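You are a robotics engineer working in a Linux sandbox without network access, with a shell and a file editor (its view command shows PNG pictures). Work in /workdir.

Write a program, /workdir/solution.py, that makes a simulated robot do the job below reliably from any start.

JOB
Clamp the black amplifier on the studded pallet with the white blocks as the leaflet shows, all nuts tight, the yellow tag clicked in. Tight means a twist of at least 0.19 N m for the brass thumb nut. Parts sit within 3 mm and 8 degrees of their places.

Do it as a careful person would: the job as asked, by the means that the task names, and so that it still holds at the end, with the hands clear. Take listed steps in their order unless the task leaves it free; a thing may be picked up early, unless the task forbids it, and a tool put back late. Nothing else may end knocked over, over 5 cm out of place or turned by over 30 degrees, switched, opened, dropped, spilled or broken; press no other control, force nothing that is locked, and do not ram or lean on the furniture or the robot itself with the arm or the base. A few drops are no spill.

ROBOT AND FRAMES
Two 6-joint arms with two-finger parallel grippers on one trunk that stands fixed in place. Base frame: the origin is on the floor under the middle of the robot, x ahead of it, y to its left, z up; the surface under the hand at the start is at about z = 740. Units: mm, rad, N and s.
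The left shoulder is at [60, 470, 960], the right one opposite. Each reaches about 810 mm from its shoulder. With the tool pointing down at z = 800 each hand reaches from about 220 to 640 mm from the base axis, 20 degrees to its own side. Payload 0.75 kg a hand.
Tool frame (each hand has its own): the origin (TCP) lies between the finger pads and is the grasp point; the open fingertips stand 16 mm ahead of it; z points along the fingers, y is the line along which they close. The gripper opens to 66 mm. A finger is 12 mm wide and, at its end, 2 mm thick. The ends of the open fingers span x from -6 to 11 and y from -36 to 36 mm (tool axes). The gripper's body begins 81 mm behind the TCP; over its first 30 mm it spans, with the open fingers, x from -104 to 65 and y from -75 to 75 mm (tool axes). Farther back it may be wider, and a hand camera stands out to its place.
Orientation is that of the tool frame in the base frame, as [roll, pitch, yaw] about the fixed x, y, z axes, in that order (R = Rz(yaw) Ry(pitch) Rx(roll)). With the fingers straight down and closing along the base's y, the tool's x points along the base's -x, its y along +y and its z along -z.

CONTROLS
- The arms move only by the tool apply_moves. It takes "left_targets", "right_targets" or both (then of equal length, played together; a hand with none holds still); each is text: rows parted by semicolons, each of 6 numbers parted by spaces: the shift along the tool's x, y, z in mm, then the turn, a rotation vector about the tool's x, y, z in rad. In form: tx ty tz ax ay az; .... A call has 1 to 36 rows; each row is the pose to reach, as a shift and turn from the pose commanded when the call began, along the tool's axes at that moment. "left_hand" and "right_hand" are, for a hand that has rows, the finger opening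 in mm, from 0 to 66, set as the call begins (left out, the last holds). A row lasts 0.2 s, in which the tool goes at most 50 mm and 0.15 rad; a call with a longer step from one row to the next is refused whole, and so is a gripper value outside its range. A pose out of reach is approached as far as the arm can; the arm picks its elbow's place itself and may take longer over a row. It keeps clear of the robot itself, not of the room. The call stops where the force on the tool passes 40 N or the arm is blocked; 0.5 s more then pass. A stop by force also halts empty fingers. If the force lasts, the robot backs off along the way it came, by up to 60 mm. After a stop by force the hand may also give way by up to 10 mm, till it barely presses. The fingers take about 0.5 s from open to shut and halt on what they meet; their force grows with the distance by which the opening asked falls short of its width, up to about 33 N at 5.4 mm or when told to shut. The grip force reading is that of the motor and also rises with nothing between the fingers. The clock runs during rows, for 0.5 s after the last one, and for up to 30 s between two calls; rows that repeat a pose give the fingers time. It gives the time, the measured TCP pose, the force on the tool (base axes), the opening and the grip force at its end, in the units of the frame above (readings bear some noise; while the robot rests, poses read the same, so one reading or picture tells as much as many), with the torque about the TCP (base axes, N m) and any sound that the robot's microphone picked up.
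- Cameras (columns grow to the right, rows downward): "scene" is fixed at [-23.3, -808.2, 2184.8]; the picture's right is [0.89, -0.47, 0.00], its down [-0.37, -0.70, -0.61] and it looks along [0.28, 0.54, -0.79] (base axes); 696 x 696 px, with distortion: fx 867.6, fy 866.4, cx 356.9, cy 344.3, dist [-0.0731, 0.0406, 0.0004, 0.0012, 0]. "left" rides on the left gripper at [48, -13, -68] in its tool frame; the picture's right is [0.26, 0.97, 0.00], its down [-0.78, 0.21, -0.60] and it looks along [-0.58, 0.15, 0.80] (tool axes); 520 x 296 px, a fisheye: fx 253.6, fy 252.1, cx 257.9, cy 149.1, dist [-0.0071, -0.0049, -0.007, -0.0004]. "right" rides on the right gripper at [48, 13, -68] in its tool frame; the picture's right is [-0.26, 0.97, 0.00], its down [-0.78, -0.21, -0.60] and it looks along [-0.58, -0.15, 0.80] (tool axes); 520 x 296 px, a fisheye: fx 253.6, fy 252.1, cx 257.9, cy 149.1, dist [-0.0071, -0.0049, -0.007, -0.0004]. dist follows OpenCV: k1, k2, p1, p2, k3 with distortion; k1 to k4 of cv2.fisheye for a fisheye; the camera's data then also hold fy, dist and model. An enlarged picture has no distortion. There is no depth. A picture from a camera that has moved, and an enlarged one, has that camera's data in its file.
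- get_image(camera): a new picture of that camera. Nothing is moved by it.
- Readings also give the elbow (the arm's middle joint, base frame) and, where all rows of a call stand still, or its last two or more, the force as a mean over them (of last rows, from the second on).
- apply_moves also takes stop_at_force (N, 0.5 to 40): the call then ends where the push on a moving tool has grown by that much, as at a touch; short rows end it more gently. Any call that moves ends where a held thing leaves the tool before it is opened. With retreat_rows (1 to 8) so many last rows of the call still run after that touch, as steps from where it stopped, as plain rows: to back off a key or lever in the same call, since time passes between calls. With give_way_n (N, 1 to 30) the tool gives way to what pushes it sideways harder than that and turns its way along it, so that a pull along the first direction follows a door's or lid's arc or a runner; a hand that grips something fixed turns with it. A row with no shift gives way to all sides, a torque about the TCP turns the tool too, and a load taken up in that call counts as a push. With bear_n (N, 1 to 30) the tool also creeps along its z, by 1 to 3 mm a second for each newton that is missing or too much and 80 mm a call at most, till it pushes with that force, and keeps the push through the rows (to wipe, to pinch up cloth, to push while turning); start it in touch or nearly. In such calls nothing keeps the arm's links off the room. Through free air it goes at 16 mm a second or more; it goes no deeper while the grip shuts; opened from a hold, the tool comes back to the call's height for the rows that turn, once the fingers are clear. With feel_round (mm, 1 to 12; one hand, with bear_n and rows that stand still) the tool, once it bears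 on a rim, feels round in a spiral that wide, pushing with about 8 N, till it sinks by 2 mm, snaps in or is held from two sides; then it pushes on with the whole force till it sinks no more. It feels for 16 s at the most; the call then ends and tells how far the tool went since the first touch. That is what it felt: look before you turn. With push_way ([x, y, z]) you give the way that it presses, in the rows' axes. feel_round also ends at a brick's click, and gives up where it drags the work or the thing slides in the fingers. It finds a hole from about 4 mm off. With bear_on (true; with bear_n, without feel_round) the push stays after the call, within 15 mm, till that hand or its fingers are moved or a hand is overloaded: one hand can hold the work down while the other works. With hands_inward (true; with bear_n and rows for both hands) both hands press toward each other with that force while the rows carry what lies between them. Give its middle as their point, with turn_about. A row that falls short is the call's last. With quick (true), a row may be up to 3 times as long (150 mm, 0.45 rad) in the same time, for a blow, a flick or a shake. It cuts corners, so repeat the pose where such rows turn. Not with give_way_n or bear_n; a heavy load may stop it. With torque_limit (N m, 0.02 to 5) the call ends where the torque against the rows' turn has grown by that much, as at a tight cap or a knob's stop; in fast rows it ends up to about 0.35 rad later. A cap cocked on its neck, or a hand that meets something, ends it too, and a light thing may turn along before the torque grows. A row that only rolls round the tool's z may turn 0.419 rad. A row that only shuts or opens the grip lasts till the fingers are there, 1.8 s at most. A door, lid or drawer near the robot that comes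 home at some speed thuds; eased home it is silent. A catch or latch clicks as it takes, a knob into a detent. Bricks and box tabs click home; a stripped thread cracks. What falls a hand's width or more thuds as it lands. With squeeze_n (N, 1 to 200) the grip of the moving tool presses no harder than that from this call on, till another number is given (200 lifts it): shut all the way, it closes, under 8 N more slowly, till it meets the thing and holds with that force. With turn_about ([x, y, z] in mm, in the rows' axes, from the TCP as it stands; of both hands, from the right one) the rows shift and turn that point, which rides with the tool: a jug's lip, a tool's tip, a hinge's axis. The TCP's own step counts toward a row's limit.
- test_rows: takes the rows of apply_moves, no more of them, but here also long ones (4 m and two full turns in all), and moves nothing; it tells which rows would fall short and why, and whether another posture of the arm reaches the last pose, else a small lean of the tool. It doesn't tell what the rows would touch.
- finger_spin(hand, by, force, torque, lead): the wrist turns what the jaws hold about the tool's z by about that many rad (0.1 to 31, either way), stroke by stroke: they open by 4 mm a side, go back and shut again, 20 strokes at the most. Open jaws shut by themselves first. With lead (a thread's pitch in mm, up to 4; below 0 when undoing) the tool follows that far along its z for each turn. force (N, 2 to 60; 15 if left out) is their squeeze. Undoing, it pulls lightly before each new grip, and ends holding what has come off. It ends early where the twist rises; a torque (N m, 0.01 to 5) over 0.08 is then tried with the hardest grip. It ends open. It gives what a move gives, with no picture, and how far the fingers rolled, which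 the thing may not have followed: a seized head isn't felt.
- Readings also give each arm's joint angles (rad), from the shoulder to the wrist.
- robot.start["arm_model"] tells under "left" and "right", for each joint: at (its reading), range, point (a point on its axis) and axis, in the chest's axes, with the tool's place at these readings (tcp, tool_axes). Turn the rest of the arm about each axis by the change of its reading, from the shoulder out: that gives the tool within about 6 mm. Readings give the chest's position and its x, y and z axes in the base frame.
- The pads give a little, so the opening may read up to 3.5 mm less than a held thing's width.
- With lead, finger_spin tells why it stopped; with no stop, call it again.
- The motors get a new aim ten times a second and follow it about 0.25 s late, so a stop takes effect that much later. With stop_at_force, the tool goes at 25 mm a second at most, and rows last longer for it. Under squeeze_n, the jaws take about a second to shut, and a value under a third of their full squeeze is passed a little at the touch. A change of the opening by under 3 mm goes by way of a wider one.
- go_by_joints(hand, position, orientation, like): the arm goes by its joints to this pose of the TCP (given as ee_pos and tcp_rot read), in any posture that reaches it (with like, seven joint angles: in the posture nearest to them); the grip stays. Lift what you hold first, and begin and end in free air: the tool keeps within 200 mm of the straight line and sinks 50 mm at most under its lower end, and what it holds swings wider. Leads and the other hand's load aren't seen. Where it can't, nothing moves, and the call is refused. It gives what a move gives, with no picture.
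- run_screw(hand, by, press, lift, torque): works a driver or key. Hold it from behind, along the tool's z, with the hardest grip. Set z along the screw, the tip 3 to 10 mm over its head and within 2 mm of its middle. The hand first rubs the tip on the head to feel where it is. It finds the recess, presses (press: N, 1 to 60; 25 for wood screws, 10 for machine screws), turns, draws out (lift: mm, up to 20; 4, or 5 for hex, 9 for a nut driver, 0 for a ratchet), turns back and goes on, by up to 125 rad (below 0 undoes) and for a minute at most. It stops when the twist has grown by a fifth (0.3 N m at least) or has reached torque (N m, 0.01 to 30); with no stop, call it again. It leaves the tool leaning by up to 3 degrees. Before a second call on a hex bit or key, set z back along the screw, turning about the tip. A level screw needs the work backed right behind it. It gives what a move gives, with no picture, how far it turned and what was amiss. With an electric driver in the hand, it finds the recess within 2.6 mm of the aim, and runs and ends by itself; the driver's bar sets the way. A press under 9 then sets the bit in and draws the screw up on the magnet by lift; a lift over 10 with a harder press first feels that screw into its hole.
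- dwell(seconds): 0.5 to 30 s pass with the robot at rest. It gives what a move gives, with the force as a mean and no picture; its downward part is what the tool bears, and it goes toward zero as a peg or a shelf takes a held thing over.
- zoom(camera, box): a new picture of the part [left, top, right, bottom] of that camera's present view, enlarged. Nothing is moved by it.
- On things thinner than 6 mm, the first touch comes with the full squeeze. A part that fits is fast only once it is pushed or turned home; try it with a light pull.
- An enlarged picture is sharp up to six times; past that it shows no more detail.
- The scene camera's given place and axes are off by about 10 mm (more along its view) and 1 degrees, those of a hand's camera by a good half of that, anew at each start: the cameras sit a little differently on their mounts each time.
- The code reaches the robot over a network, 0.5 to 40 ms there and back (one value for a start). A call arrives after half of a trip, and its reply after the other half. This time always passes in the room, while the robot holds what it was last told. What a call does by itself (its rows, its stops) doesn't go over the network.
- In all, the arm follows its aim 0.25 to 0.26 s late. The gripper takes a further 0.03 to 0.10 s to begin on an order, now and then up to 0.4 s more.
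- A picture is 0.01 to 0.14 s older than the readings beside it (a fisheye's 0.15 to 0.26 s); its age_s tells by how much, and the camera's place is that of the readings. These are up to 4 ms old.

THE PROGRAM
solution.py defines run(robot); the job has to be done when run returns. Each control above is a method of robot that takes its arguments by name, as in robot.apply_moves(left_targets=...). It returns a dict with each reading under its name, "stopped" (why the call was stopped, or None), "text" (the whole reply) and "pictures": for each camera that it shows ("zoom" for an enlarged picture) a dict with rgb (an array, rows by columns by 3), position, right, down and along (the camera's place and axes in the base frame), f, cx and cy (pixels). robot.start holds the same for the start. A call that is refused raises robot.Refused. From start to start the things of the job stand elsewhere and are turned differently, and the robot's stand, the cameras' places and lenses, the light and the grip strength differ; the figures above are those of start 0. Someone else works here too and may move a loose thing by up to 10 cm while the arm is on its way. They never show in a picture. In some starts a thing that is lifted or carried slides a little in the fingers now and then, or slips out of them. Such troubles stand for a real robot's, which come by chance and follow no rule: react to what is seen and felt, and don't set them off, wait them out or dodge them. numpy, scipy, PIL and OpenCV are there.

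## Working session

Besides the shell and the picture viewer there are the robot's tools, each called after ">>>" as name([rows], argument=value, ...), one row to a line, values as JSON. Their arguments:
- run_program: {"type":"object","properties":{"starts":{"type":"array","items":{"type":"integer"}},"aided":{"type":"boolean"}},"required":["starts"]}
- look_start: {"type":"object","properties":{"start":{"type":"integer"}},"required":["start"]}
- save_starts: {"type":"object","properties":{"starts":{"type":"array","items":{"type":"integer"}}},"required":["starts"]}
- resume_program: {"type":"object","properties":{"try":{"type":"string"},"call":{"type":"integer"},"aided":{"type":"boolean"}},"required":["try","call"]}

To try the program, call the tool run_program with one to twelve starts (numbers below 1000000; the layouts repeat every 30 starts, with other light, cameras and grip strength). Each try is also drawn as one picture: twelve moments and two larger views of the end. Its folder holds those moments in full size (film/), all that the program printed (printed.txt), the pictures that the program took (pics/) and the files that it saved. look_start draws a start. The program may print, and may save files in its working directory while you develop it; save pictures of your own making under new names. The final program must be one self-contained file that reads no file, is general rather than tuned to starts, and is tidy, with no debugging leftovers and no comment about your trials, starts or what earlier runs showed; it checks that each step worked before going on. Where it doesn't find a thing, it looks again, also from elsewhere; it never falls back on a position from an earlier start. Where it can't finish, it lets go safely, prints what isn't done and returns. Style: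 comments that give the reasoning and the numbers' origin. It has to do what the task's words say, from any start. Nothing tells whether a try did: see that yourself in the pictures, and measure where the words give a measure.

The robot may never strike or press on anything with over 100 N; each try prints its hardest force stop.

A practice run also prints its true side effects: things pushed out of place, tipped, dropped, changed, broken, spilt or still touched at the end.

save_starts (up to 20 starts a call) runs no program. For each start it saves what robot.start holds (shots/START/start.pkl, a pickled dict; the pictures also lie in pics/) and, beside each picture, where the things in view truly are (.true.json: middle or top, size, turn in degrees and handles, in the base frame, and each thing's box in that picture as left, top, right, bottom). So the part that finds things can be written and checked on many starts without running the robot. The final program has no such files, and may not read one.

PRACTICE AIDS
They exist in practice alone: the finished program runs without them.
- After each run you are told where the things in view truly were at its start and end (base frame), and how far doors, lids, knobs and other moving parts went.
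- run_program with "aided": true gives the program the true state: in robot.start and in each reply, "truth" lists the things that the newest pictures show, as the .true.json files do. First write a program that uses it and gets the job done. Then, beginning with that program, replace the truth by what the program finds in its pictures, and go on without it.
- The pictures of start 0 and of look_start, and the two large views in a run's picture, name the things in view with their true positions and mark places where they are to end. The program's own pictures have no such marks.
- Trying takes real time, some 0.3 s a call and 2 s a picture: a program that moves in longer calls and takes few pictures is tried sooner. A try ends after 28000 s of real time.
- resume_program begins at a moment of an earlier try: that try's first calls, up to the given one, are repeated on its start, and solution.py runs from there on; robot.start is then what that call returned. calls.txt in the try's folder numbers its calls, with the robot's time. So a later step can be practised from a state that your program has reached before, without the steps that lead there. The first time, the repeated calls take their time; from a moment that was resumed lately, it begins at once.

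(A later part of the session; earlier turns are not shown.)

```bash
cd /workdir; cat src/70_handling.py
```

```text
# ---------------------------------------------------------------------------
# Looking and handling. Each step is checked; one that fails raises Trouble.
# ---------------------------------------------------------------------------

# Where a hand looks over the table from, clear of the shelf: distance from the shoulder,
# heading inwards, further turn and lean (degrees). The open fingers hide part of each view.
LOOKOUTS = [(300, 55, 10, 0), (280, 45, -10, 15), (190, 25, -15, 18), (190, 25, -10, -12)]
NUT_GRIP = 36.3         # the TCP above a nut's underside: the fingertips then cover its head
NUT_OPENING = 35        # the fingers then pass the amplifier as they turn back
STROKE = 2.6            # the wrist turns a nut from this far back to this far on
TIGHT = 0.22            # N m: the 0.19 asked for and some spare; the stop comes a little late too


def lookout(arm, radius, heading, turn=0, lean=0, height=110):
    heading *= -arm.side * DEG
    return pointing(arm.shoulder + rot_z(heading) @ (radius, 0, height), heading - arm.side * turn * DEG, lean * DEG)


def parking(arm):
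    return lookout(arm, 180, 20, height=50)


def over_nut(arm, T):
    """The tool's pose at the start of a stroke on a nut at T."""
    return pointing(T[:3, 3] + NUT_GRIP * UP, arm.heading(T[:3, 3]), 0, -STROKE)


def apart(A, B):
    """How far two poses of a part are apart, in mm at 30 mm from its middle."""
    step = step_of(inv(A) @ B)
    return norm(step[:3]) + 30 * norm(step[3:])


class Hands:
    def __init__(self, room):
        self.room, self.arms = room, room.arms

    def travel(self, arm, goal, opening=None):
        """Go there through free air; only one hand is over the table at a time."""
        for other in self.arms:
            if other is not arm:
                self.park(other)
        self.move(arm, goal, opening)

    def move(self, arm, goal, opening):
        arm.set_aim()
        arm.go(*route(self.room, arm, goal, opening or round(arm.opening)), opening=opening, rest=4)

    def park(self, arm):
        if norm(arm.miss(parking(arm))[:3]) > 30:
            self.move(arm, parking(arm), None if arm.load else OPEN)

    # -- Looking ------------------------------------------------------------

    def see_load(self, arm, picture):
        """Measure how the load lies in the fingers: it can slide, and swing between the pads."""
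        pads, best = pose((PAD, 0, FINGER_TIP - 4)), None
        for scale, swing in ((1, 0), (3, 0), (2, -15), (2, 15), (2, -30), (2, 30), (2, -45), (2, 45)):
            hold = pads @ pose(rotation=rot_y(swing * DEG)) @ inv(pads) @ arm.hold
            doubt = carried(inv(hold), spread((2 * scale, 1, 2 * scale), (1.5, 3 * scale, 2)))
            fit = fit_in_room(picture, arm.load.kind.shape, arm.tool() @ hold, doubt)
            if best is None or fit.share > best.share + 0.06 and fit.merit > best.merit and (fit.sure or swing == 0):
                best = fit
            if best.share > 0.82:
                break
        log("note", "load", round(best.share, 2), (step_of(arm.tool() @ arm.hold) * 0 + step_of(inv(arm.hold) @ inv(arm.tool()) @ best.T) / [1, 1, 1, DEG, DEG, DEG]).round().astype(int).tolist())
        if best.good:
            arm.hold = inv(arm.tool()) @ best.T
            picture.open[painted(picture, silhouette(picture, arm.load.kind.points, best.T), 3)] = 0
        return best.good

    def see_pallet(self, picture):
        """The pallet's pose as this very picture has it, so that the arm's errors cancel."""
        # A calibrated camera has the pallet's height right to 0.5 mm, and its tilt to 0.1 degrees.
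        for doubt in (spread((2, 2, 0.8), (0.15, 0.15, 0.7)), spread((9, 9, 1), (0.2, 0.2, 3.5))):
            fit = fit_in_room(picture, PALLET, self.room.pallet, doubt, self.room.things()[1:])
            if fit.good:
                self.room.set_pallet(fit.T)
                return fit.T
        self.room.pallet_lost = True
        raise Trouble("the pallet isn't where it was")

    def see_parts(self, arm, picture):
        """Bring the loose parts in view up to date; gives the poses of those near the hand."""
        room, seen = self.room, {}
        forget_missing(room, picture)
        for kind, outline, place in strange_patches(room, picture):
            if norm(place - picture.pose[:3, 3]) < 300:
                room.add(identify(room, picture, kind, outline))
        for part in room.loose():
            if norm(part.middle() - arm.tool()[:3, 3]) < 110 + part.kind.radius:
                for mm, degrees in ((2, 3), (5, 8)):
                    fit = fit_in_room(picture, part.kind.shape, part.T, lying_doubt(part.T, mm, degrees),
                                      room.things(part))
                    if fit.good:
                        seen[part] = room.laid(part.kind, fit.T, on_ground=False)
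                        part.T = room.laid(part.kind, fit.T)
                        break
        return seen

    def scan(self, arm):
        """Look for parts from where the hand is; each strange patch is enlarged to tell what it is."""
        room, picture = self.room, arm.look()
        if room.pallet_lost:
            fit = find_pallet(picture)
            if fit is None:
                return
            room.set_pallet(picture.pose @ fit.T)
        forget_missing(room, picture)
        for kind, outline, place in strange_patches(room, picture):
            middle, half = middle_of(outline), max(44, 0.8 * np.ptp(outline, axis=0).max())
            is_near = norm(place - picture.pose[:3, 3]) < (720 if place[1] * arm.side > -60 else 350)
            is_new = not any(cv2.pointPolygonTest(silhouette(picture, part.kind.points, part.T), middle, False) > 0
                             for part in room.loose())
            if is_near and is_new and room.missing():
                box = np.clip([middle - half, middle + half], 0, picture.size - 1)
                close = arm.look(box.astype(int).ravel().tolist())
                for kind in STEPS:                          # one kind after the other: a label isn't a block
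                    for other, outline, _ in strange_patches(room, close):
                        room.add(other is kind and identify(room, close, kind, outline))

    def view_of(self, point, distance, roll):
        """The arm and the pose, if there are any, that show a point just ahead of the open fingers."""
        views = [(arm, pointing(point, arm.heading(point), lean, roll) @ pose((20, 0, -distance)))
                 for arm, lean in itertools.product(self.arms, (0, 0.3, 0.6))]
        return sorted(((arm, T) for arm, T in views
                       if arm.reaches(T) and self.room.arm_gap(arm, T, hand_balls(OPEN)) > 15),
                      key=lambda view: view[0].strain(view[1]))[:1]

    def search(self):
        """Look for what is missing: where it was last seen, from afar, then closely all over the table."""
        room = self.room
        first = [] if room.lost_at is None else [((*room.lost_at[:2], room.table), 170, roll) for roll in (0, 2.4)]
        last = [(room.pallet[:3, 3], 170, roll) for roll in (1.4, -1.4)] + [
            ((x, y, room.table), 190, 0) for y in np.linspace(room.right + 90, room.left - 90, 5)
            for x in (room.front + 100, 580)]
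        first, last = ([view for aim in aims for view in self.view_of(*aim)] for aims in (first, last))
        for arm, T in first + [(arm, lookout(arm, *view)) for arm in self.arms for view in LOOKOUTS] + last:
            if room.pallet_lost or room.missing():
                self.travel(arm, T, OPEN)
                self.scan(arm)
        room.lost_at = None

    # -- Taking and putting down ----------------------------------------------

    def close_on(self, arm, T, width, slant=0):
        arm.go(backed(T, 1), step=6)
        arm.settle(T, tries=3)
        arm.grip(0)
        if not width - 3.5 < arm.opening < width + slant + 1.5:     # the pads give by up to 3.5 mm
            raise Trouble(f"the {arm.name} fingers closed to {arm.opening} mm instead of {width}")

    def pick(self, move):
        """Take the part; gives False if it lies so differently that the plan must be made anew."""
        arm, part, planned = move.arm, move.part, move.part.T
        self.travel(arm, arm.nearest(backed(planned @ move.grasp, 55)), move.openings[0])
        for last in (False, True):
            T = self.see_parts(arm, arm.look()).get(part)
            if T is None:
                self.room.lose(part)
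                raise Trouble(f"a {part.kind.name} isn't where it was")
            if (apart(planned, T) > 12 or not arm.reaches(T @ move.grasp)
                    or self.room.arm_gap(arm, part.T @ move.grasp, hand_balls(move.openings[0])) < 0.5):
                return False
            if not last:
                arm.go(arm.nearest(backed(T @ move.grasp, 24)), step=10, rest=3)
                arm.settle(arm.nearest(backed(T @ move.grasp, 24)), 1.5, 2)
        self.close_on(arm, T @ move.grasp, move.width, move.slant)
        self.room.drop(part)
        if move.slant and arm.opening < move.width + 0.3 * move.slant:     # the jaws have turned it square
            T = T @ flat(0, 0, 0, wrap(4 * np.arctan2(move.grasp[1, 1], move.grasp[0, 1])) / 4)
        arm.load, arm.hold = part, inv(arm.tool()) @ T
        arm.go(arm.nearest(lifted(arm.tool(), max(25, part.kind.entry + 6))), step=8)
        return True

    def let_go(self, arm, opening):
        """Open and draw back along the fingers; the load stays where it is."""
        part = arm.load
        arm.relax()
        arm.grip(opening)
        if part:
            part.T, arm.load = self.room.laid(part.kind, arm.tool() @ arm.hold), None
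            self.room.add(part)
        arm.go(backed(arm.tool(), 20), step=8, rest=0)
        arm.go(arm.nearest(backed(arm.tool(), 30)), step=15, rest=4)

    def hover(self, arm, target, height):
        T = arm.nearest(lifted(target @ inv(arm.hold), height))
        if not arm.reaches(T):
            raise Trouble(f"the {arm.load.kind.name} lies too badly in the fingers")
        self.travel(arm, T)

    def put_down(self, arm, target, opening):
        self.hover(arm, target, 25)
        picture = arm.look()
        self.see_load(arm, picture)
        self.see_parts(arm, picture)
        goal = target @ inv(arm.hold)
        load = np.pad(apply(lifted(target, 3), arm.load.kind.points), ((0, 0), (0, 1)))
        if not arm.reaches(goal) or min(self.room.gap(load), self.room.arm_gap(arm, lifted(goal, 2), hand_balls(opening))) < 0:
            raise Trouble(f"there is no room to put the {arm.load.kind.name} down")
        arm.go(lifted(goal, 4), step=6)
        arm.settle(lifted(goal, 4), 1.2, 2)
        arm.go(lifted(goal, -2), step=2, rest=2)            # a little too low, so that it surely stands
        self.let_go(arm, opening)
        self.see_parts(arm, arm.look())

    def set_aside(self, arm):
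        """Put the load down as it lies in the fingers, upright if that can be done."""
        room, part = self.room, arm.load
        spots = room.free_spots(part)
        spots = spots[np.argsort(norm(spots - arm.tool()[:3, 3], axis=1))[:40]]
        targets = (np.array(lying_at(part.kind, part.kind.stances, spots))[:, None] @ part.kind.spins).reshape(-1, 4, 4)
        cost = (arm.strain(targets @ inv(arm.hold)) + 0.003 * norm(targets[:, :3, 3] - arm.tool()[:3, 3], axis=1)
                + 2 * REGRASP * (targets[:, 2, 2] < 0.99) + 0.5 * np.array([room.ground(T[:3, 3]) > room.table for T in targets]))
        for target in targets[np.argsort(cost)[:min(400, np.isfinite(cost).sum())]]:
            opening = room.roomy_opening(arm, target @ inv(arm.hold), round(arm.opening) + 2, part, target, 0)
            if opening:
                return self.put_down(arm, target, opening)
        raise Trouble(f"there is no place to put the {part.kind.name} down")

    # -- Fitting --------------------------------------------------------------

    def lower(self, arm, goal, kind):
        """Bring the load down onto its seat; tells whether it got there."""
        def height():
            return -arm.miss(goal)[2]

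        def feel():
            arm.play([arm.aim] * 3, bear_n=8, feel_round=3, push_way=(-arm.tool()[2, :3]).tolist())

        arm.go(lifted(goal, kind.entry + 3), step=4)
        arm.settle(lifted(goal, kind.entry + 3), 0.6)
        arm.go(lifted(goal, kind.entry - 7), step=2, rest=2)
        log("lower", kind.name, "entry", height(), arm.miss(goal))
        if height() > kind.entry - 2.5:
            arm.press(6)
            log("lower", kind.name, "pressed", height(), arm.miss(goal))
        if height() > kind.entry - 2.5:
            feel()
            log("lower", kind.name, "felt", height(), arm.miss(goal))
        if height() > kind.entry - 2.5:
            return False
        if height() > 1:
            arm.go(lifted(goal, -3), step=4, rest=2)
            log("lower", kind.name, "home", height(), arm.miss(goal))
        if height() > 4 and kind is BLOCK:
            self.clear_flange(arm, goal)
            log("lower", kind.name, "cam", height(), arm.miss(goal))
        if height() > 4:
            feel()
            log("lower", kind.name, "felt home", height(), arm.miss(goal))
        if height() > 2:
            arm.press(6)
            log("lower", kind.name, "pressed home", height(), arm.miss(goal))
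        return height() < 2.5

    def clear_flange(self, arm, goal):
        """The amplifier has 1 mm of play to either side, and a block passes its flange by
        only 0.5 mm. Turned by 12.5 degrees each way on its stud, the block's lip pushes
        the amplifier back to the middle; then the block is rocked down past the flange."""
        stud = goal @ arm.hold @ flat(0, BLOCK_HOLE, 0)
        path = [(0, 14), (6, 14), (10, 14), (12.5, 14), (0, 14), (-6, 14), (-10, 14), (-12.5, 14),
                (-3, 13), (-3, 7), (0, 6), (2.5, 6), (0, -3)]
        arm.go(*(stud @ flat(0, 0, height, turn * DEG) @ inv(stud) @ goal for turn, height in path), step=4, rest=2)

    def fit(self, arm, target, opening):
        """Put the load on its place; load and pallet are measured in one picture."""
        room, part, kind = self.room, arm.load, arm.load.kind
        place = inv(room.pallet) @ target
        self.hover(arm, target, kind.entry + 13)
        for _ in range(4):
            picture = arm.look()
            if not self.see_load(arm, picture):
                break
            goal = self.see_pallet(picture) @ place @ inv(arm.hold)
            if not arm.reaches(goal) or room.arm_gap(arm, lifted(goal, 1.5), hand_balls(opening)) < -1.5:
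                break
            above = arm.nearest(lifted(goal, kind.entry + 13))
            if norm(arm.miss(above)[:2]) < 8 and norm(arm.miss(above)[3:]) < 0.08:
                heard = arm.heard
                if self.lower(arm, goal, kind):
                    part.done = self.click(arm, heard) if kind is TAG else kind is not NUT
                    self.let_go(arm, opening)
                    part.place = place
                    return self.check_fitted(arm, part)
                arm.go(lifted(arm.tool(), kind.entry + 13 + arm.miss(goal)[2]), step=5)
                arm.set_aim()
            arm.go(above, step=8, rest=4)
        raise Trouble(f"the {kind.name} doesn't go into its place")

    def check_fitted(self, arm, part):
        """Look whether the part sits as it should, from other sides too if need be."""
        room = self.room
        for other, T in [(arm, None)] + [view for roll in (1.4, -1.4, 0)
                                         for view in self.view_of(part.middle(), 75, roll)]:
            if T is not None:
                self.travel(other, T, OPEN)
            picture = other.look()
            seat = self.see_pallet(picture) @ part.place
            fit = fit_in_room(picture, part.kind.shape, seat, spread((1, 1, 1.5), (1.5, 1.5, 3)), room.things(part))
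            log("fitted", part.kind.name, step_of(inv(seat) @ fit.T), fit.share)
            if fit.good and sits(part.kind, seat, fit.T):
                return
        room.lose(part)
        raise Trouble(f"a {part.kind.name} doesn't sit right")

    # -- Making fast ------------------------------------------------------------

    def click(self, arm, heard):
        """Press down harder and harder till the tag snaps, which takes about 7 N."""
        for force in (8, 12, 16, 22):
            if arm.heard == heard:
                arm.press(force)
                log("note", "click", force, arm.heard - heard, arm.tool()[2, 3].round(1))
        return arm.heard > heard

    def push_in(self, tag):
        """Press a tag that lies in its ring with the shut fingers. If it is as far down
        as it goes and makes no sound, it has snapped before."""
        for arm, above in self.view_of(tag.middle(), 75, 0):
            self.travel(arm, above, OPEN)
            top = apply(self.see_pallet(arm.look()) @ tag.place, TAG_TOP * UP)
            T = pose(top, above[:3, :3]) @ pose((-PAD, 0, -FINGER_TIP))
            arm.go(backed(T, 20), opening=0, step=10)
            arm.go(lifted(T, 6), step=4)
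            arm.settle(lifted(T, 6))
            arm.go(T, step=2)
            tag.done = self.click(arm, arm.heard) or arm.miss(T)[2] > -1.5
            self.let_go(arm, 0)
            self.check_fitted(arm, tag)
        if not tag.done:
            raise Trouble("the tag doesn't click in")

    def grip_nut(self, arm, nut, ahead):
        """Take hold of a nut on its stud, so far ahead of the wrist's axis along the pads."""
        picture = arm.look()
        T = self.see_pallet(picture) @ nut.place
        fit = fit_in_room(picture, NUT.shape, T, spread((0.7, 0.7, 0.7), 0.3), self.room.things(nut))
        log("note", "nut", round(fit.share, 2), (inv(T) @ fit.T)[:3, 3].round(1).tolist())
        self.close_on(arm, over_nut(arm, fit.T if fit.good else T) @ pose((-ahead, 0, 0)), NUT.widths[0])

    def tighten(self, nut):
        """Run a nut down by long strokes of the wrist till it meets its block, then tighten it by
        short slow ones. Fingers that slip round a nut soon work their way off it, so all end by torque."""
        arm = min(self.arms, key=lambda arm: arm.radius(nut.middle()))
        self.travel(arm, lifted(over_nut(arm, nut.T), 25), NUT_OPENING)
        stops = 0
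        for _ in range(16):                                 # 7 turns take 9 strokes
            if nut.seated:
                self.grip_nut(arm, nut, 2)
                stopped = arm.roll(0.7 - STROKE, 0.07, torque_limit=TIGHT)["stopped"]
                # Weak fingers may slip before the stop; the reading holds up to 0.07 of friction.
                stops += bool(stopped) or arm.twist > TIGHT + 0.07
                nut.seated = bool(stopped) or arm.twist > 0.15
            else:
                self.grip_nut(arm, nut, 0)
                speed = 0.4 if nut.place[2, 3] > BLOCK_TOP + 1.6 else 0.25
                stopped = arm.roll(STROKE, speed, torque_limit=0.08)["stopped"]
                nut.seated = bool(stopped) or nut.place[2, 3] < BLOCK_TOP + 0.1
            log("stroke", nut.place[2, 3], nut.seated, arm.twist, arm.q[5], arm.opening, arm.reply["stopped"])
            if arm.opening < NUT.widths[0] - 3.5:
                raise Trouble("the fingers have slipped off a nut")
            sunk = (arm.q[5] + STROKE) / (2 * np.pi)        # the thread's pitch is 1 mm
            nut.place = lifted(nut.place, -min(sunk, nut.place[2, 3] - BLOCK_TOP))
            if stops == 2:
                nut.done = True
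                self.let_go(arm, NUT_OPENING)
                return self.check_fitted(arm, nut)
            arm.relax()
            arm.grip(NUT_OPENING)
            arm.set_aim()
            arm.roll(-STROKE, rest=3)
        raise Trouble("a nut doesn't get tight")

    # -- The pallet -----------------------------------------------------------

    def drag(self, shift, yaw):
        """Slide the pallet by a shift: by the amplifier once that is clamped, else by the
        free stud that turns it most nearly to the given yaw."""
        room = self.room
        studs = [Part(STUD, room.pallet @ flat(*place[:2, 3], 0)) for place in room.free_places(NUT)]
        studs.sort(key=lambda stud: abs(wrap(yaw_of(dragged(room.pallet, stud.T[:3, 3], shift)) - yaw))
                   + 0.001 * min(arm.radius(stud.T[:3, 3]) for arm in self.arms))
        is_clamped = sum(nut.done for nut in room.fitted(NUT)) >= 2
        for handle in is_clamped * room.fitted(AMPLIFIER) + studs:
            kind, place = handle.kind, inv(room.pallet) @ handle.T
            cost = strains(room, kind, np.array([handle.T, shifted(handle.T, 1.3 * shift)])).sum(1)
            for a, s, g in sorted(np.argwhere(np.isfinite(cost)), key=lambda index: cost[tuple(index)]):
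                arm, grasp = self.arms[a], kind.spins[s] @ kind.grasps[g]
                opening = room.roomy_opening(arm, handle.T @ grasp, kind.widths[g], handle, handle.T, 2)
                end = shifted(handle.T @ grasp, 1.3 * shift)
                if opening and room.arm_gap(arm, end, GRIPPER) > 0:
                    self.travel(arm, arm.nearest(backed(handle.T @ grasp, 45)), opening)
                    T = self.see_pallet(arm.look()) @ place @ grasp
                    arm.go(arm.nearest(backed(T, 24)), step=10)
                    self.close_on(arm, T, kind.widths[g])
                    start = arm.tool()
                    # The soft arm trails by about 12 mm under the pallet's friction.
                    arm.go(shifted(start, shift * (1 + 12 / norm(shift))), step=5, rest=3)
                    room.set_pallet(dragged(room.pallet, handle.T[:3, 3], -arm.miss(start)[:3]))
                    self.let_go(arm, opening)
                    self.see_pallet(arm.look())
                    return
        raise Trouble("the pallet can't be got hold of")


def dragged(pallet, point, shift):
    """Where the pallet gets to when a point of it is pulled. Its friction is spread
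    as if 150 mm from its middle (measured), which sets how much it turns."""
    lever = (point - pallet[:3, 3]) * (1, 1, 0)
    turn = rot_z(np.cross(lever, shift)[2] / (150 ** 2 + lever @ lever))
    return pose(pallet[:3, 3] + shift + lever - turn @ lever, turn @ pallet[:3, :3])
```

```bash
cd /workdir; cat src/80_job.py src/60_finding.py
```

```text
# ---------------------------------------------------------------------------
# The job.
# ---------------------------------------------------------------------------

# A nut is turned by an upright hand, which reaches 599 mm from its shoulder and is
# steady to about this far. The pallet is drawn nearer for the work if need be.
STEADY_REACH = 582.0
AT_HOME = 30.0          # the pallet is slid back to within this much: 50 mm are allowed
MOST_STEPS = 120        # the job takes 20 to 35 steps if nothing goes wrong
MOST_TROUBLES = 10


class Job:
    def __init__(self, robot):
        self.arms = [Arm(robot, "left"), Arm(robot, "right")]
        self.room = Room(self.arms)
        self.hands = Hands(self.room)
        self.home = None                # where the pallet stood
        self.failed = []                # the moves that went wrong
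        self.move = None                # the move in hand

    def prepare(self):
        """Find the pallet, calibrate on it, and map the furniture."""
        room, views = self.room, []
        for arm in self.arms:           # straight back first: the shelf may be beside a hand
            arm.set_aim()
            arm.go(shifted(arm.tool(), (min(0, 230 - arm.tool()[0, 3]), 0, 0)), parking(arm), opening=OPEN)
        for arm in self.arms:
            for view in LOOKOUTS:
                arm.go(lookout(arm, *view), rest=4)
                picture = arm.look()
                picture.green = arm.green = table_colour(picture) if arm.green is None else arm.green
                views.append((arm, arm.q, picture))
            arm.go(parking(arm))
        found = ((picture, find_pallet(picture)) for first in range(len(LOOKOUTS))
                 for _, _, picture in views[first::len(LOOKOUTS)])
        picture, fit = next(((picture, fit) for picture, fit in found if fit), (None, None))
        if fit is None:
            raise Trouble("the pallet isn't found")
        rough = picture.pose @ fit.T
        calibration = Calibration(self.arms, flat(*rough[:2, 3], TABLE + PLATE, yaw_of(rough)))
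        for arm in self.arms:
            arm.go(lookout(arm, *LOOKOUTS[0]))
            views_taken = calibration.tour(arm)
            arm.go(lookout(arm, *LOOKOUTS[0]), parking(arm))
            if views_taken < 6:
                raise Trouble(f"the {arm.name} camera doesn't make out the pallet")
        log("cal", calibration.x, (calibration.residuals(calibration.x) ** 2).sum(), len(calibration.views))
        room.table = calibration.x[26] - PLATE
        room.set_pallet(flat(*calibration.x[24:]))
        for arm, q, picture in views:
            picture.pose = arm.tool(q) @ arm.eye()
        map_furniture(room, [picture for _, _, picture in views])
        self.home = room.pallet
        self.hands.search()
        return True

    def reach(self, pallet):
        """How far the worst stud is from the nearer shoulder."""
        return max(min(arm.radius(stud) for arm in self.arms) for stud in apply(pallet, np.pad(STUDS, ((0, 0), (0, 1)))))

    def in_the_way(self, shift):
        """The loose parts that the pallet would come near; it sways by some 10 mm when it is pulled."""
        found = []
        for part in self.room.loose():
            points = apply(part.T, part.kind.points) * (1, 1, 0) + (self.room.table + 5) * UP
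            if min(PALLET.distance(apply(inv(shifted(self.room.pallet, s * shift)), points)).min()
                   for s in np.linspace(0.3, 1.1, 5)) < 12:
                found.append(part)
        return found

    def working_shift(self):
        """The pallet's least troublesome shift that brings all studs well within reach,
        but no nearer to the robot's body than a hand has room for."""
        options = []
        for y in range(-150, 151, 10):
            for x in range(0, -250, -5):
                shift = np.array([x, y, 0.0])
                pallet = shifted(self.room.pallet, shift)
                if self.reach(pallet) < STEADY_REACH - 10:
                    options.append((norm(shift) + 40 * len(self.in_the_way(shift)) + 3 * max(0, 355 - pallet[0, 3]), shift))
                    break
        return min(options, key=lambda option: option[0])[1]

    def slide_pallet(self, shift):
        """One step towards shifting the pallet: put a part out of its way, or pull it a bit."""
        room = self.room
        for part in self.in_the_way(shift):
            path = [(PALLET, shifted(room.pallet, s * shift)) for s in (0.4, 0.8, 1.2)]
            spots = room.free_spots(part, path)
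            spots = spots[np.argsort(norm(spots - part.middle(), axis=1))[:16]]
            return self.carry([part], lying_at(part.kind, part.kind.stances[:1], spots), False)
        self.hands.drag(shift / np.ceil(norm(shift) / 50), yaw_of(self.home))

    def carry(self, parts, goals, are_places):
        """One move of one of the parts towards one of the goals."""
        def barred(arm, part, grasp):
            return any(arm is move.arm and part is move.part and apart(grasp, move.grasp) < 10 for move in self.failed)

        move = self.move = plan(self.room, parts, goals, barred)
        if move is None:
            for part in parts:
                self.room.lose(part)
            raise Trouble(f"no way is found to move a {parts[0].kind.name}")
        log("move", move.part.kind.name, move.arm.name, move.part.T, move.grasp, move.target, move.is_last, move.openings)
        if self.hands.pick(move):
            if move.is_last and are_places:
                self.hands.fit(move.arm, move.target, move.openings[1])
            else:
                self.hands.put_down(move.arm, move.target, move.openings[1])

    def step(self):
        """Do the next thing that the leaflet asks for; gives False when nothing is left."""
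        room, hands = self.room, self.hands
        slack = next((part for part in room.fitted() if not part.done), None)
        kind = slack.kind if slack else next((kind for kind in STEPS if room.free_places(kind)), None)
        holder = next((arm for arm in self.arms if arm.load), None)
        if holder:
            hands.set_aside(holder)
        elif room.pallet_lost or room.lost_at is not None:
            hands.search()
            if room.pallet_lost:
                raise Trouble("the pallet isn't found")
        elif kind and not slack and not room.loose(kind):
            hands.search()
            if room.free_places(kind) and not room.loose(kind):
                raise Trouble(f"no {kind.name} is found")
        elif kind not in (TAG, None) and self.reach(room.pallet) > STEADY_REACH + 8 * bool(room.fitted()):
            self.slide_pallet(self.working_shift())
        elif slack:
            (hands.tighten if kind is NUT else hands.push_in)(slack)
        elif kind:
            self.carry(room.loose(kind), [room.pallet @ place for place in room.free_places(kind)], True)
        elif norm(self.home[:2, 3] - room.pallet[:2, 3]) > AT_HOME:
            shift = self.home[:3, 3] - room.pallet[:3, 3]
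            self.slide_pallet(shift * (1 - 12 / norm(shift)))
        else:
            return False
        return True

    def recover(self):
        """After a step has gone wrong: note what has slipped away, and free the empty hands."""
        if self.move:
            self.failed.append(self.move)
        for arm in self.arms:
            if arm.load and arm.grip(0) and arm.opening < arm.load.kind.widths.min() - 4:
                log("note", "lost", arm.load.kind.name, arm.tool()[:3, 3].round())
                arm.load, self.room.lost_at = None, arm.tool()[:3, 3]
            if arm.load is None and arm.tool()[2, 3] < self.room.table + 110:
                self.hands.let_go(arm, np.clip(arm.opening + 14, NUT_OPENING, OPEN))

    def attempt(self, action, *arguments):
        """Do something; gives None if it goes wrong, else whether there is more to do."""
        try:
            return bool(action(*arguments))
        except (Trouble, self.arms[0].robot.Refused, np.linalg.LinAlgError) as trouble:
            print("Trouble:", trouble)
            log("trouble", str(trouble))
            return None

    def left_to_do(self):
        room = self.room
        if self.home is None:
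            return ["the whole job"]
        return ([f"fitting a {kind.name}" for kind in STEPS for _ in room.free_places(kind)]
                + [f"making a {part.kind.name} fast" for part in room.fitted() if not part.done]
                + ["sliding the pallet back"] * int(norm(self.home[:2, 3] - room.pallet[:2, 3]) > AT_HOME))

    def run(self):
        troubles = 0
        for _ in range(MOST_STEPS):
            self.move = None
            if self.home is not None: log("step", self.arms[0].reply["clock"], self.arms[1].reply["clock"], snapshot(self))
            if max(arm.reply["clock"] for arm in self.arms) > 2300: break
            more = self.attempt(self.prepare if self.home is None else self.step)
            if more is None:
                troubles += 1
                self.attempt(self.recover)
            if more is False or troubles == MOST_TROUBLES:
                break
        for arm in self.arms * (self.home is not None):
            if arm.load:
                self.attempt(self.hands.set_aside, arm)
            self.attempt(self.hands.park, arm)
        print("Not done: " + ", ".join(self.left_to_do()) if self.left_to_do() else "Done.")


def run(robot):
    Job(robot).run()
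# ---------------------------------------------------------------------------
# Finding things by their colour on the green table, then by their edges.
# ---------------------------------------------------------------------------

CELL, CORNER, CELLS = 3.0, np.array([130.0, -600.0]), (260, 400)    # a grid over all that the arms reach
GRID = CORNER + CELL * np.moveaxis(np.indices(CELLS), 0, -1)


def from_above(picture, image, height):
    """An image of the picture's size on the grid, as if all it shows lay at this height."""
    points = apply(inv(picture.pose), np.dstack([GRID, np.full(CELLS, height)]))
    pixels = picture.project(points).astype(np.float32)
    pixels[~picture.shows(pixels) | (points[..., 2] < 0)] = -9
    return cv2.remap(image, pixels, None, cv2.INTER_NEAREST)


def table_colour(picture):
    """The table's colour for this camera: that of the least red third of the grey and green in front."""
    ahead = (abs(GRID[..., 0] - 450) < 200) & (abs(GRID[..., 1]) < 350)
    found = from_above(picture, picture.rgb, TABLE)[ahead] + 4.0
    found = found[(found[:, 1] > 45) & (abs(found[:, 2] / found[:, 1] - 1) < 0.3)]
    red = found[:, 0] / found[:, 1]
    return np.median(found[red <= np.percentile(red, 10) + 0.06], axis=0)


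def colours(picture):
    """Each pixel's class, or 0 where the room isn't seen. Beside the table, white has
    1.36 times as much red for its green, a rest twice the blue, and brass under half."""
    r, g, b = ((cv2.GaussianBlur(picture.rgb.astype(np.float32), (0, 0), 0.7) + 4) / picture.green).transpose(2, 0, 1)
    classes = np.select([(b > 1.4 * g) & (b > 0.35), (b < 0.68 * g) & (r > 1.15 * g), g < 0.45, r < 1.17 * g, g > 1.05],
                        [BLUE, GOLD, BLACK, GREEN, WHITE], GREY)
    return classes.astype(np.uint8) * picture.open


def best_matches(image, inside, around, yaws, allowed):
    """For each yaw the best (score, x, y, yaw) of a box on the grid: the image is to be
    high in the box inside and low in the rest of the box around (x0, x1, y0, y1)."""
    reach = int(norm(np.abs(around).reshape(2, 2).max(1)) / CELL)
    offsets = CELL * (np.moveaxis(np.indices((2 * reach + 1,) * 2), 0, -1) - reach)
    found = []
    for yaw in yaws:
        x, y = np.moveaxis(offsets @ rot_z(yaw)[:2, :2], -1, 0)
        core, whole = ((x > x0) & (x < x1) & (y > y0) & (y < y1) for x0, x1, y0, y1 in (inside, around))
        rim = whole & ~core
        score = cv2.filter2D(image, -1, core / core.sum() - rim / rim.sum(), borderType=cv2.BORDER_CONSTANT)
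        best = np.where(allowed, score, -9).argmax()
        found.append((score.flat[best], *GRID.reshape(-1, 2)[best], yaw))
    return sorted(found, reverse=True)


def find_pallet(picture, screens=()):
    """The pallet's fit, or None: a white square on green, then the quarter turn that suits its marks."""
    classes = from_above(picture, colours(picture), TABLE + PLATE)
    image = (classes == WHITE) - 1.0 * (classes == GREEN)
    allowed = (abs(GRID[..., 0] - 450) < 220) & (abs(GRID[..., 1]) < 300)
    _, x, y, yaw = best_matches(image, (-135, 135) * 2, (-170, 170) * 2, np.arange(0, 90, 5) * DEG, allowed)[0]
    expected = inv(picture.pose) @ flat(x, y, TABLE + PLATE, yaw)
    for doubt in (spread((12, 12, 20), (3, 3, 4)), spread((8, 8, 10), (2, 2, 2))):
        fits = [locate(picture, PALLET, expected @ flat(0, 0, 0, turn), doubt, screens)
                for turn in np.arange(4) * np.pi / 2]
        best = max(fits, key=lambda fit: fit.share)
        expected = best.T
    return best if best.good and best.matched > 80 else None


def map_furniture(room, pictures):
    """The table's edges and the leaflet's foot, from where the pictures show green."""
    maps = np.array([from_above(picture, colours(picture), room.table) for picture in pictures])
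    green = (maps == GREEN).sum(0) > 0.4 * (maps > 0).sum(0)
    _, labels, sizes, _ = cv2.connectedComponentsWithStats(green.astype(np.uint8))
    table = labels == 1 + sizes[1:, cv2.CC_STAT_AREA].argmax()
    x, y = GRID[table.sum(1) > 50, 0, 0], GRID[0, table.sum(0) > 50, 1]
    room.set_table(x.min(), y.min(), y.max())
    image = ((maps == WHITE).any(0) & ~green) - 1.0 * green
    image[PALLET.distance(apply(inv(room.pallet), np.dstack([GRID, np.full(CELLS, room.table + 5)]))) < 10] = -1
    allowed = (abs(GRID[..., 0] - 700) < 150) & (abs(GRID[..., 1]) < 300)
    _, x, y, yaw = best_matches(image, (0, 40, -212, 212), (-30, 40, -250, 250), np.arange(-20, 21) * DEG, allowed)[0]
    room.set_leaflet(flat(x, y, room.table, yaw))


def silhouette(picture, points, T):
    """The convex outline in the picture of points that are given in the frame T."""
    seen = apply(inv(picture.pose) @ T, points)
    seen[:, 2] = np.maximum(seen[:, 2], 5)
    return cv2.convexHull(picture.project(seen).astype(np.float32))


def painted(picture, outline, margin=0):
    mask = cv2.fillConvexPoly(np.zeros_like(picture.open), np.rint(outline).astype(np.int32), 1)
    return cv2.dilate(mask, np.ones((2 * margin + 1,) * 2, np.uint8)) > 0


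def middle_of(outline):
    m = cv2.moments(outline)
    return np.array([m["m10"], m["m01"]]) / max(m["m00"], 1e-6)


def at_height(picture, pixels, height):
    rays = picture.rays(pixels) @ picture.pose[:3, :3].T
    return picture.pose[:3, 3] + rays * ((height - picture.pose[2, 3]) / np.minimum(rays[..., 2:], -0.05))


def colour_mask(room, picture, classes, kind, margin):
    """Where the picture has the kind's colour and no known thing is the reason."""
    def cover(points, T):
        return painted(picture, silhouette(picture, points, T), margin)

    mask = classes == kind.colour
    if kind in (BLOCK, AMPLIFIER):
        pallet = cover(PALLET.samples[:, :3], room.pallet)
        plate, mask = mask & pallet, mask & ~pallet
        if kind is BLOCK and kind in room.missing() and plate.sum() > 300:
            # A block has 6 % more blue for its red than the pallet, in the shade too.
            r, _, b = (cv2.GaussianBlur(picture.rgb.astype(np.float32), (0, 0), 1) + 4).transpose(2, 0, 1)
            mask |= (pallet & np.isin(classes, (WHITE, GREY)) & (b / r > 1.04 * np.median((b / r)[plate]))
                     & ~cover(1.3 * TAG.points * (1, 1, 0.3), room.pallet @ TAG.places[0]))        # not the ring
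    for part in room.parts:
        # Most things have some black and white on them, and the amplifier a brown patch.
        if part.kind is AMPLIFIER and part.place is not None and kind in room.missing():
            mask &= ~cover(LABEL, part.T)
        elif kind.colour in (WHITE, BLACK, part.kind.colour) or part.kind is AMPLIFIER:
            mask &= ~cover(part.kind.points, part.T)
    return cv2.morphologyEx(mask.astype(np.uint8), cv2.MORPH_OPEN, np.ones((margin // 3 + 1,) * 2, np.uint8))


def strange_patches(room, picture):
    """(kind, outline, place) of each whole patch on the table that no known thing explains."""
    classes, found = colours(picture), []
    margin = int(1 + 3 * picture.focal[0] / (picture.pose[2, 3] - room.table))      # about 3 mm, in pixels
    blind = cv2.dilate(1 - picture.open, np.ones((5, 5), np.uint8), borderValue=1) > 0
    for kind in (AMPLIFIER, REST, NUT, BLOCK):
        _, labels, sizes, _ = cv2.connectedComponentsWithStats(colour_mask(room, picture, classes, kind, margin))
        for label in np.nonzero(sizes[1:, cv2.CC_STAT_AREA] > 25)[0] + 1:
            patch = labels == label
            outline = cv2.convexHull(np.argwhere(patch)[:, ::-1].astype(np.float32))
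            ground = at_height(picture, outline[:, 0], room.table + 10)
            size = cv2.contourArea(ground[:, :2].astype(np.float32)) / kind.radius ** 2
            is_label = (kind is BLOCK and not room.fitted(AMPLIFIER)
                        and (classes[painted(picture, outline, margin) & ~patch] == BLACK).mean() > 0.25)
            if 0.7 < size < 7 and room.on_table(ground.mean(0)) and not blind[patch].any() and not is_label:
                # For its green, the tag has at most 0.3 of the table's blue, and brass at least 0.4.
                _, g, b = ((picture.rgb[patch] + 4.0) / picture.green).T
                found.append((TAG if kind is NUT and np.percentile(b / g, 25) < 0.35 else kind, outline, ground.mean(0)))
    return found


def fit_in_room(picture, shape, T, covariance, hidden_by=()):
    """locate() with poses in the base frame."""
    back = inv(picture.pose)
    fit = locate(picture, shape, back @ T, covariance, [(other, back @ place) for other, place in hidden_by])
    log("fit", [k.name for k in STEPS if k.shape is shape], fit.T, fit.matched, fit.visible, back @ T)
    fit.T = picture.pose @ fit.T
    return fit


def lying_doubt(T, mm, degrees):
    """Covariance for a part that lies level, but may be off sideways and turned by so much."""
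    return carried(pose(rotation=T[:3, :3].T), spread((mm, mm, 1.5), (0.5, 0.5, degrees)))


def identify(room, picture, kind, outline):
    """The part that a patch shows, or None: the poses whose outlines suit best are tried by their edges."""
    def overlap(T):
        own = silhouette(picture, kind.points, T)
        common = cv2.intersectConvexConvex(own, outline)[0]
        return common / (cv2.contourArea(outline) + cv2.contourArea(own) - common)

    def fitted(T, doubt):
        return fit_in_room(picture, kind.shape, T, doubt, room.things())

    for place in room.free_places(kind):                    # it may have fallen into its place
        if overlap(room.pallet @ place) > 0.4:
            fit = fitted(room.pallet @ place, spread((1, 1, 2), (1, 1, 3)))
            if fit.sure and sits(kind, room.pallet @ place, fit.T):
                return Part(kind, room.pallet @ place, place)
    for height in (60, 25, 12):                             # on the amplifier, the pallet or the table
        seen = at_height(picture, middle_of(outline), room.table + height)
        if room.ground(seen) > seen[2] - 16:
            break
    guesses = []
    for stance in kind.stances:
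        poses = [shifted(turn @ stance, (*seen[:2], room.ground(seen)))
                 for turn in (TURNS[:1] if kind.is_round and abs(stance[2, 2]) > 0.99 else TURNS)]
        for _ in range(2):
            poses = [shifted(T, seen - at_height(picture, middle_of(silhouette(picture, kind.points, T)), seen[2]))
                     for T in poses]
        guesses += sorted(poses, key=overlap)[-5:]
    guesses = [T for T in sorted(guesses, key=overlap)[-14:] if overlap(T) > 0.45]
    fits = sorted((fitted(T, lying_doubt(T, 2, 6)) for T in guesses), key=lambda fit: fit.merit)
    if fits and not fits[-1].sure and kind in room.missing():           # it may lean on something
        leaning = [fitted(fit.T, spread(4, 12)) for fit in fits[-5:]]
        fits = sorted(fits + [fit for fit in leaning if fit.sure], key=lambda fit: fit.merit)
    return Part(kind, room.laid(kind, fits[-1].T)) if fits and fits[-1].good else None


def sits(kind, seat, T):
    """Whether a part that is seen at T is on its seat, as far as a picture can tell."""
    off = inv(seat) @ T
    return (norm(off[:2, 3]) < 3 and off[2, 3] < 3 and tilt_of(off) < 8 * DEG
            and (kind.is_round or abs(yaw_of(off)) < 8 * DEG))


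def forget_missing(room, picture):
    """Strike out the loose parts whose places are in plain view and lack their colour."""
    classes, eye = colours(picture), picture.pose[:3, 3]
    for part in room.loose():
        outline = silhouette(picture, part.kind.points, part.T)
        if (picture.shows(outline).all() and norm(part.middle() - eye) < 600
                and not any(shape.hides(apply(inv(T), [part.middle()]), apply(inv(T), eye))[0]
                            for shape, T in room.things(part))
                and np.isin(classes[painted(picture, outline)],
                            (part.kind.colour, GREY if part.kind is BLOCK else -1)).mean() < 0.12):
            log("forget", part.kind.name, part.T)
            room.lose(part)
```

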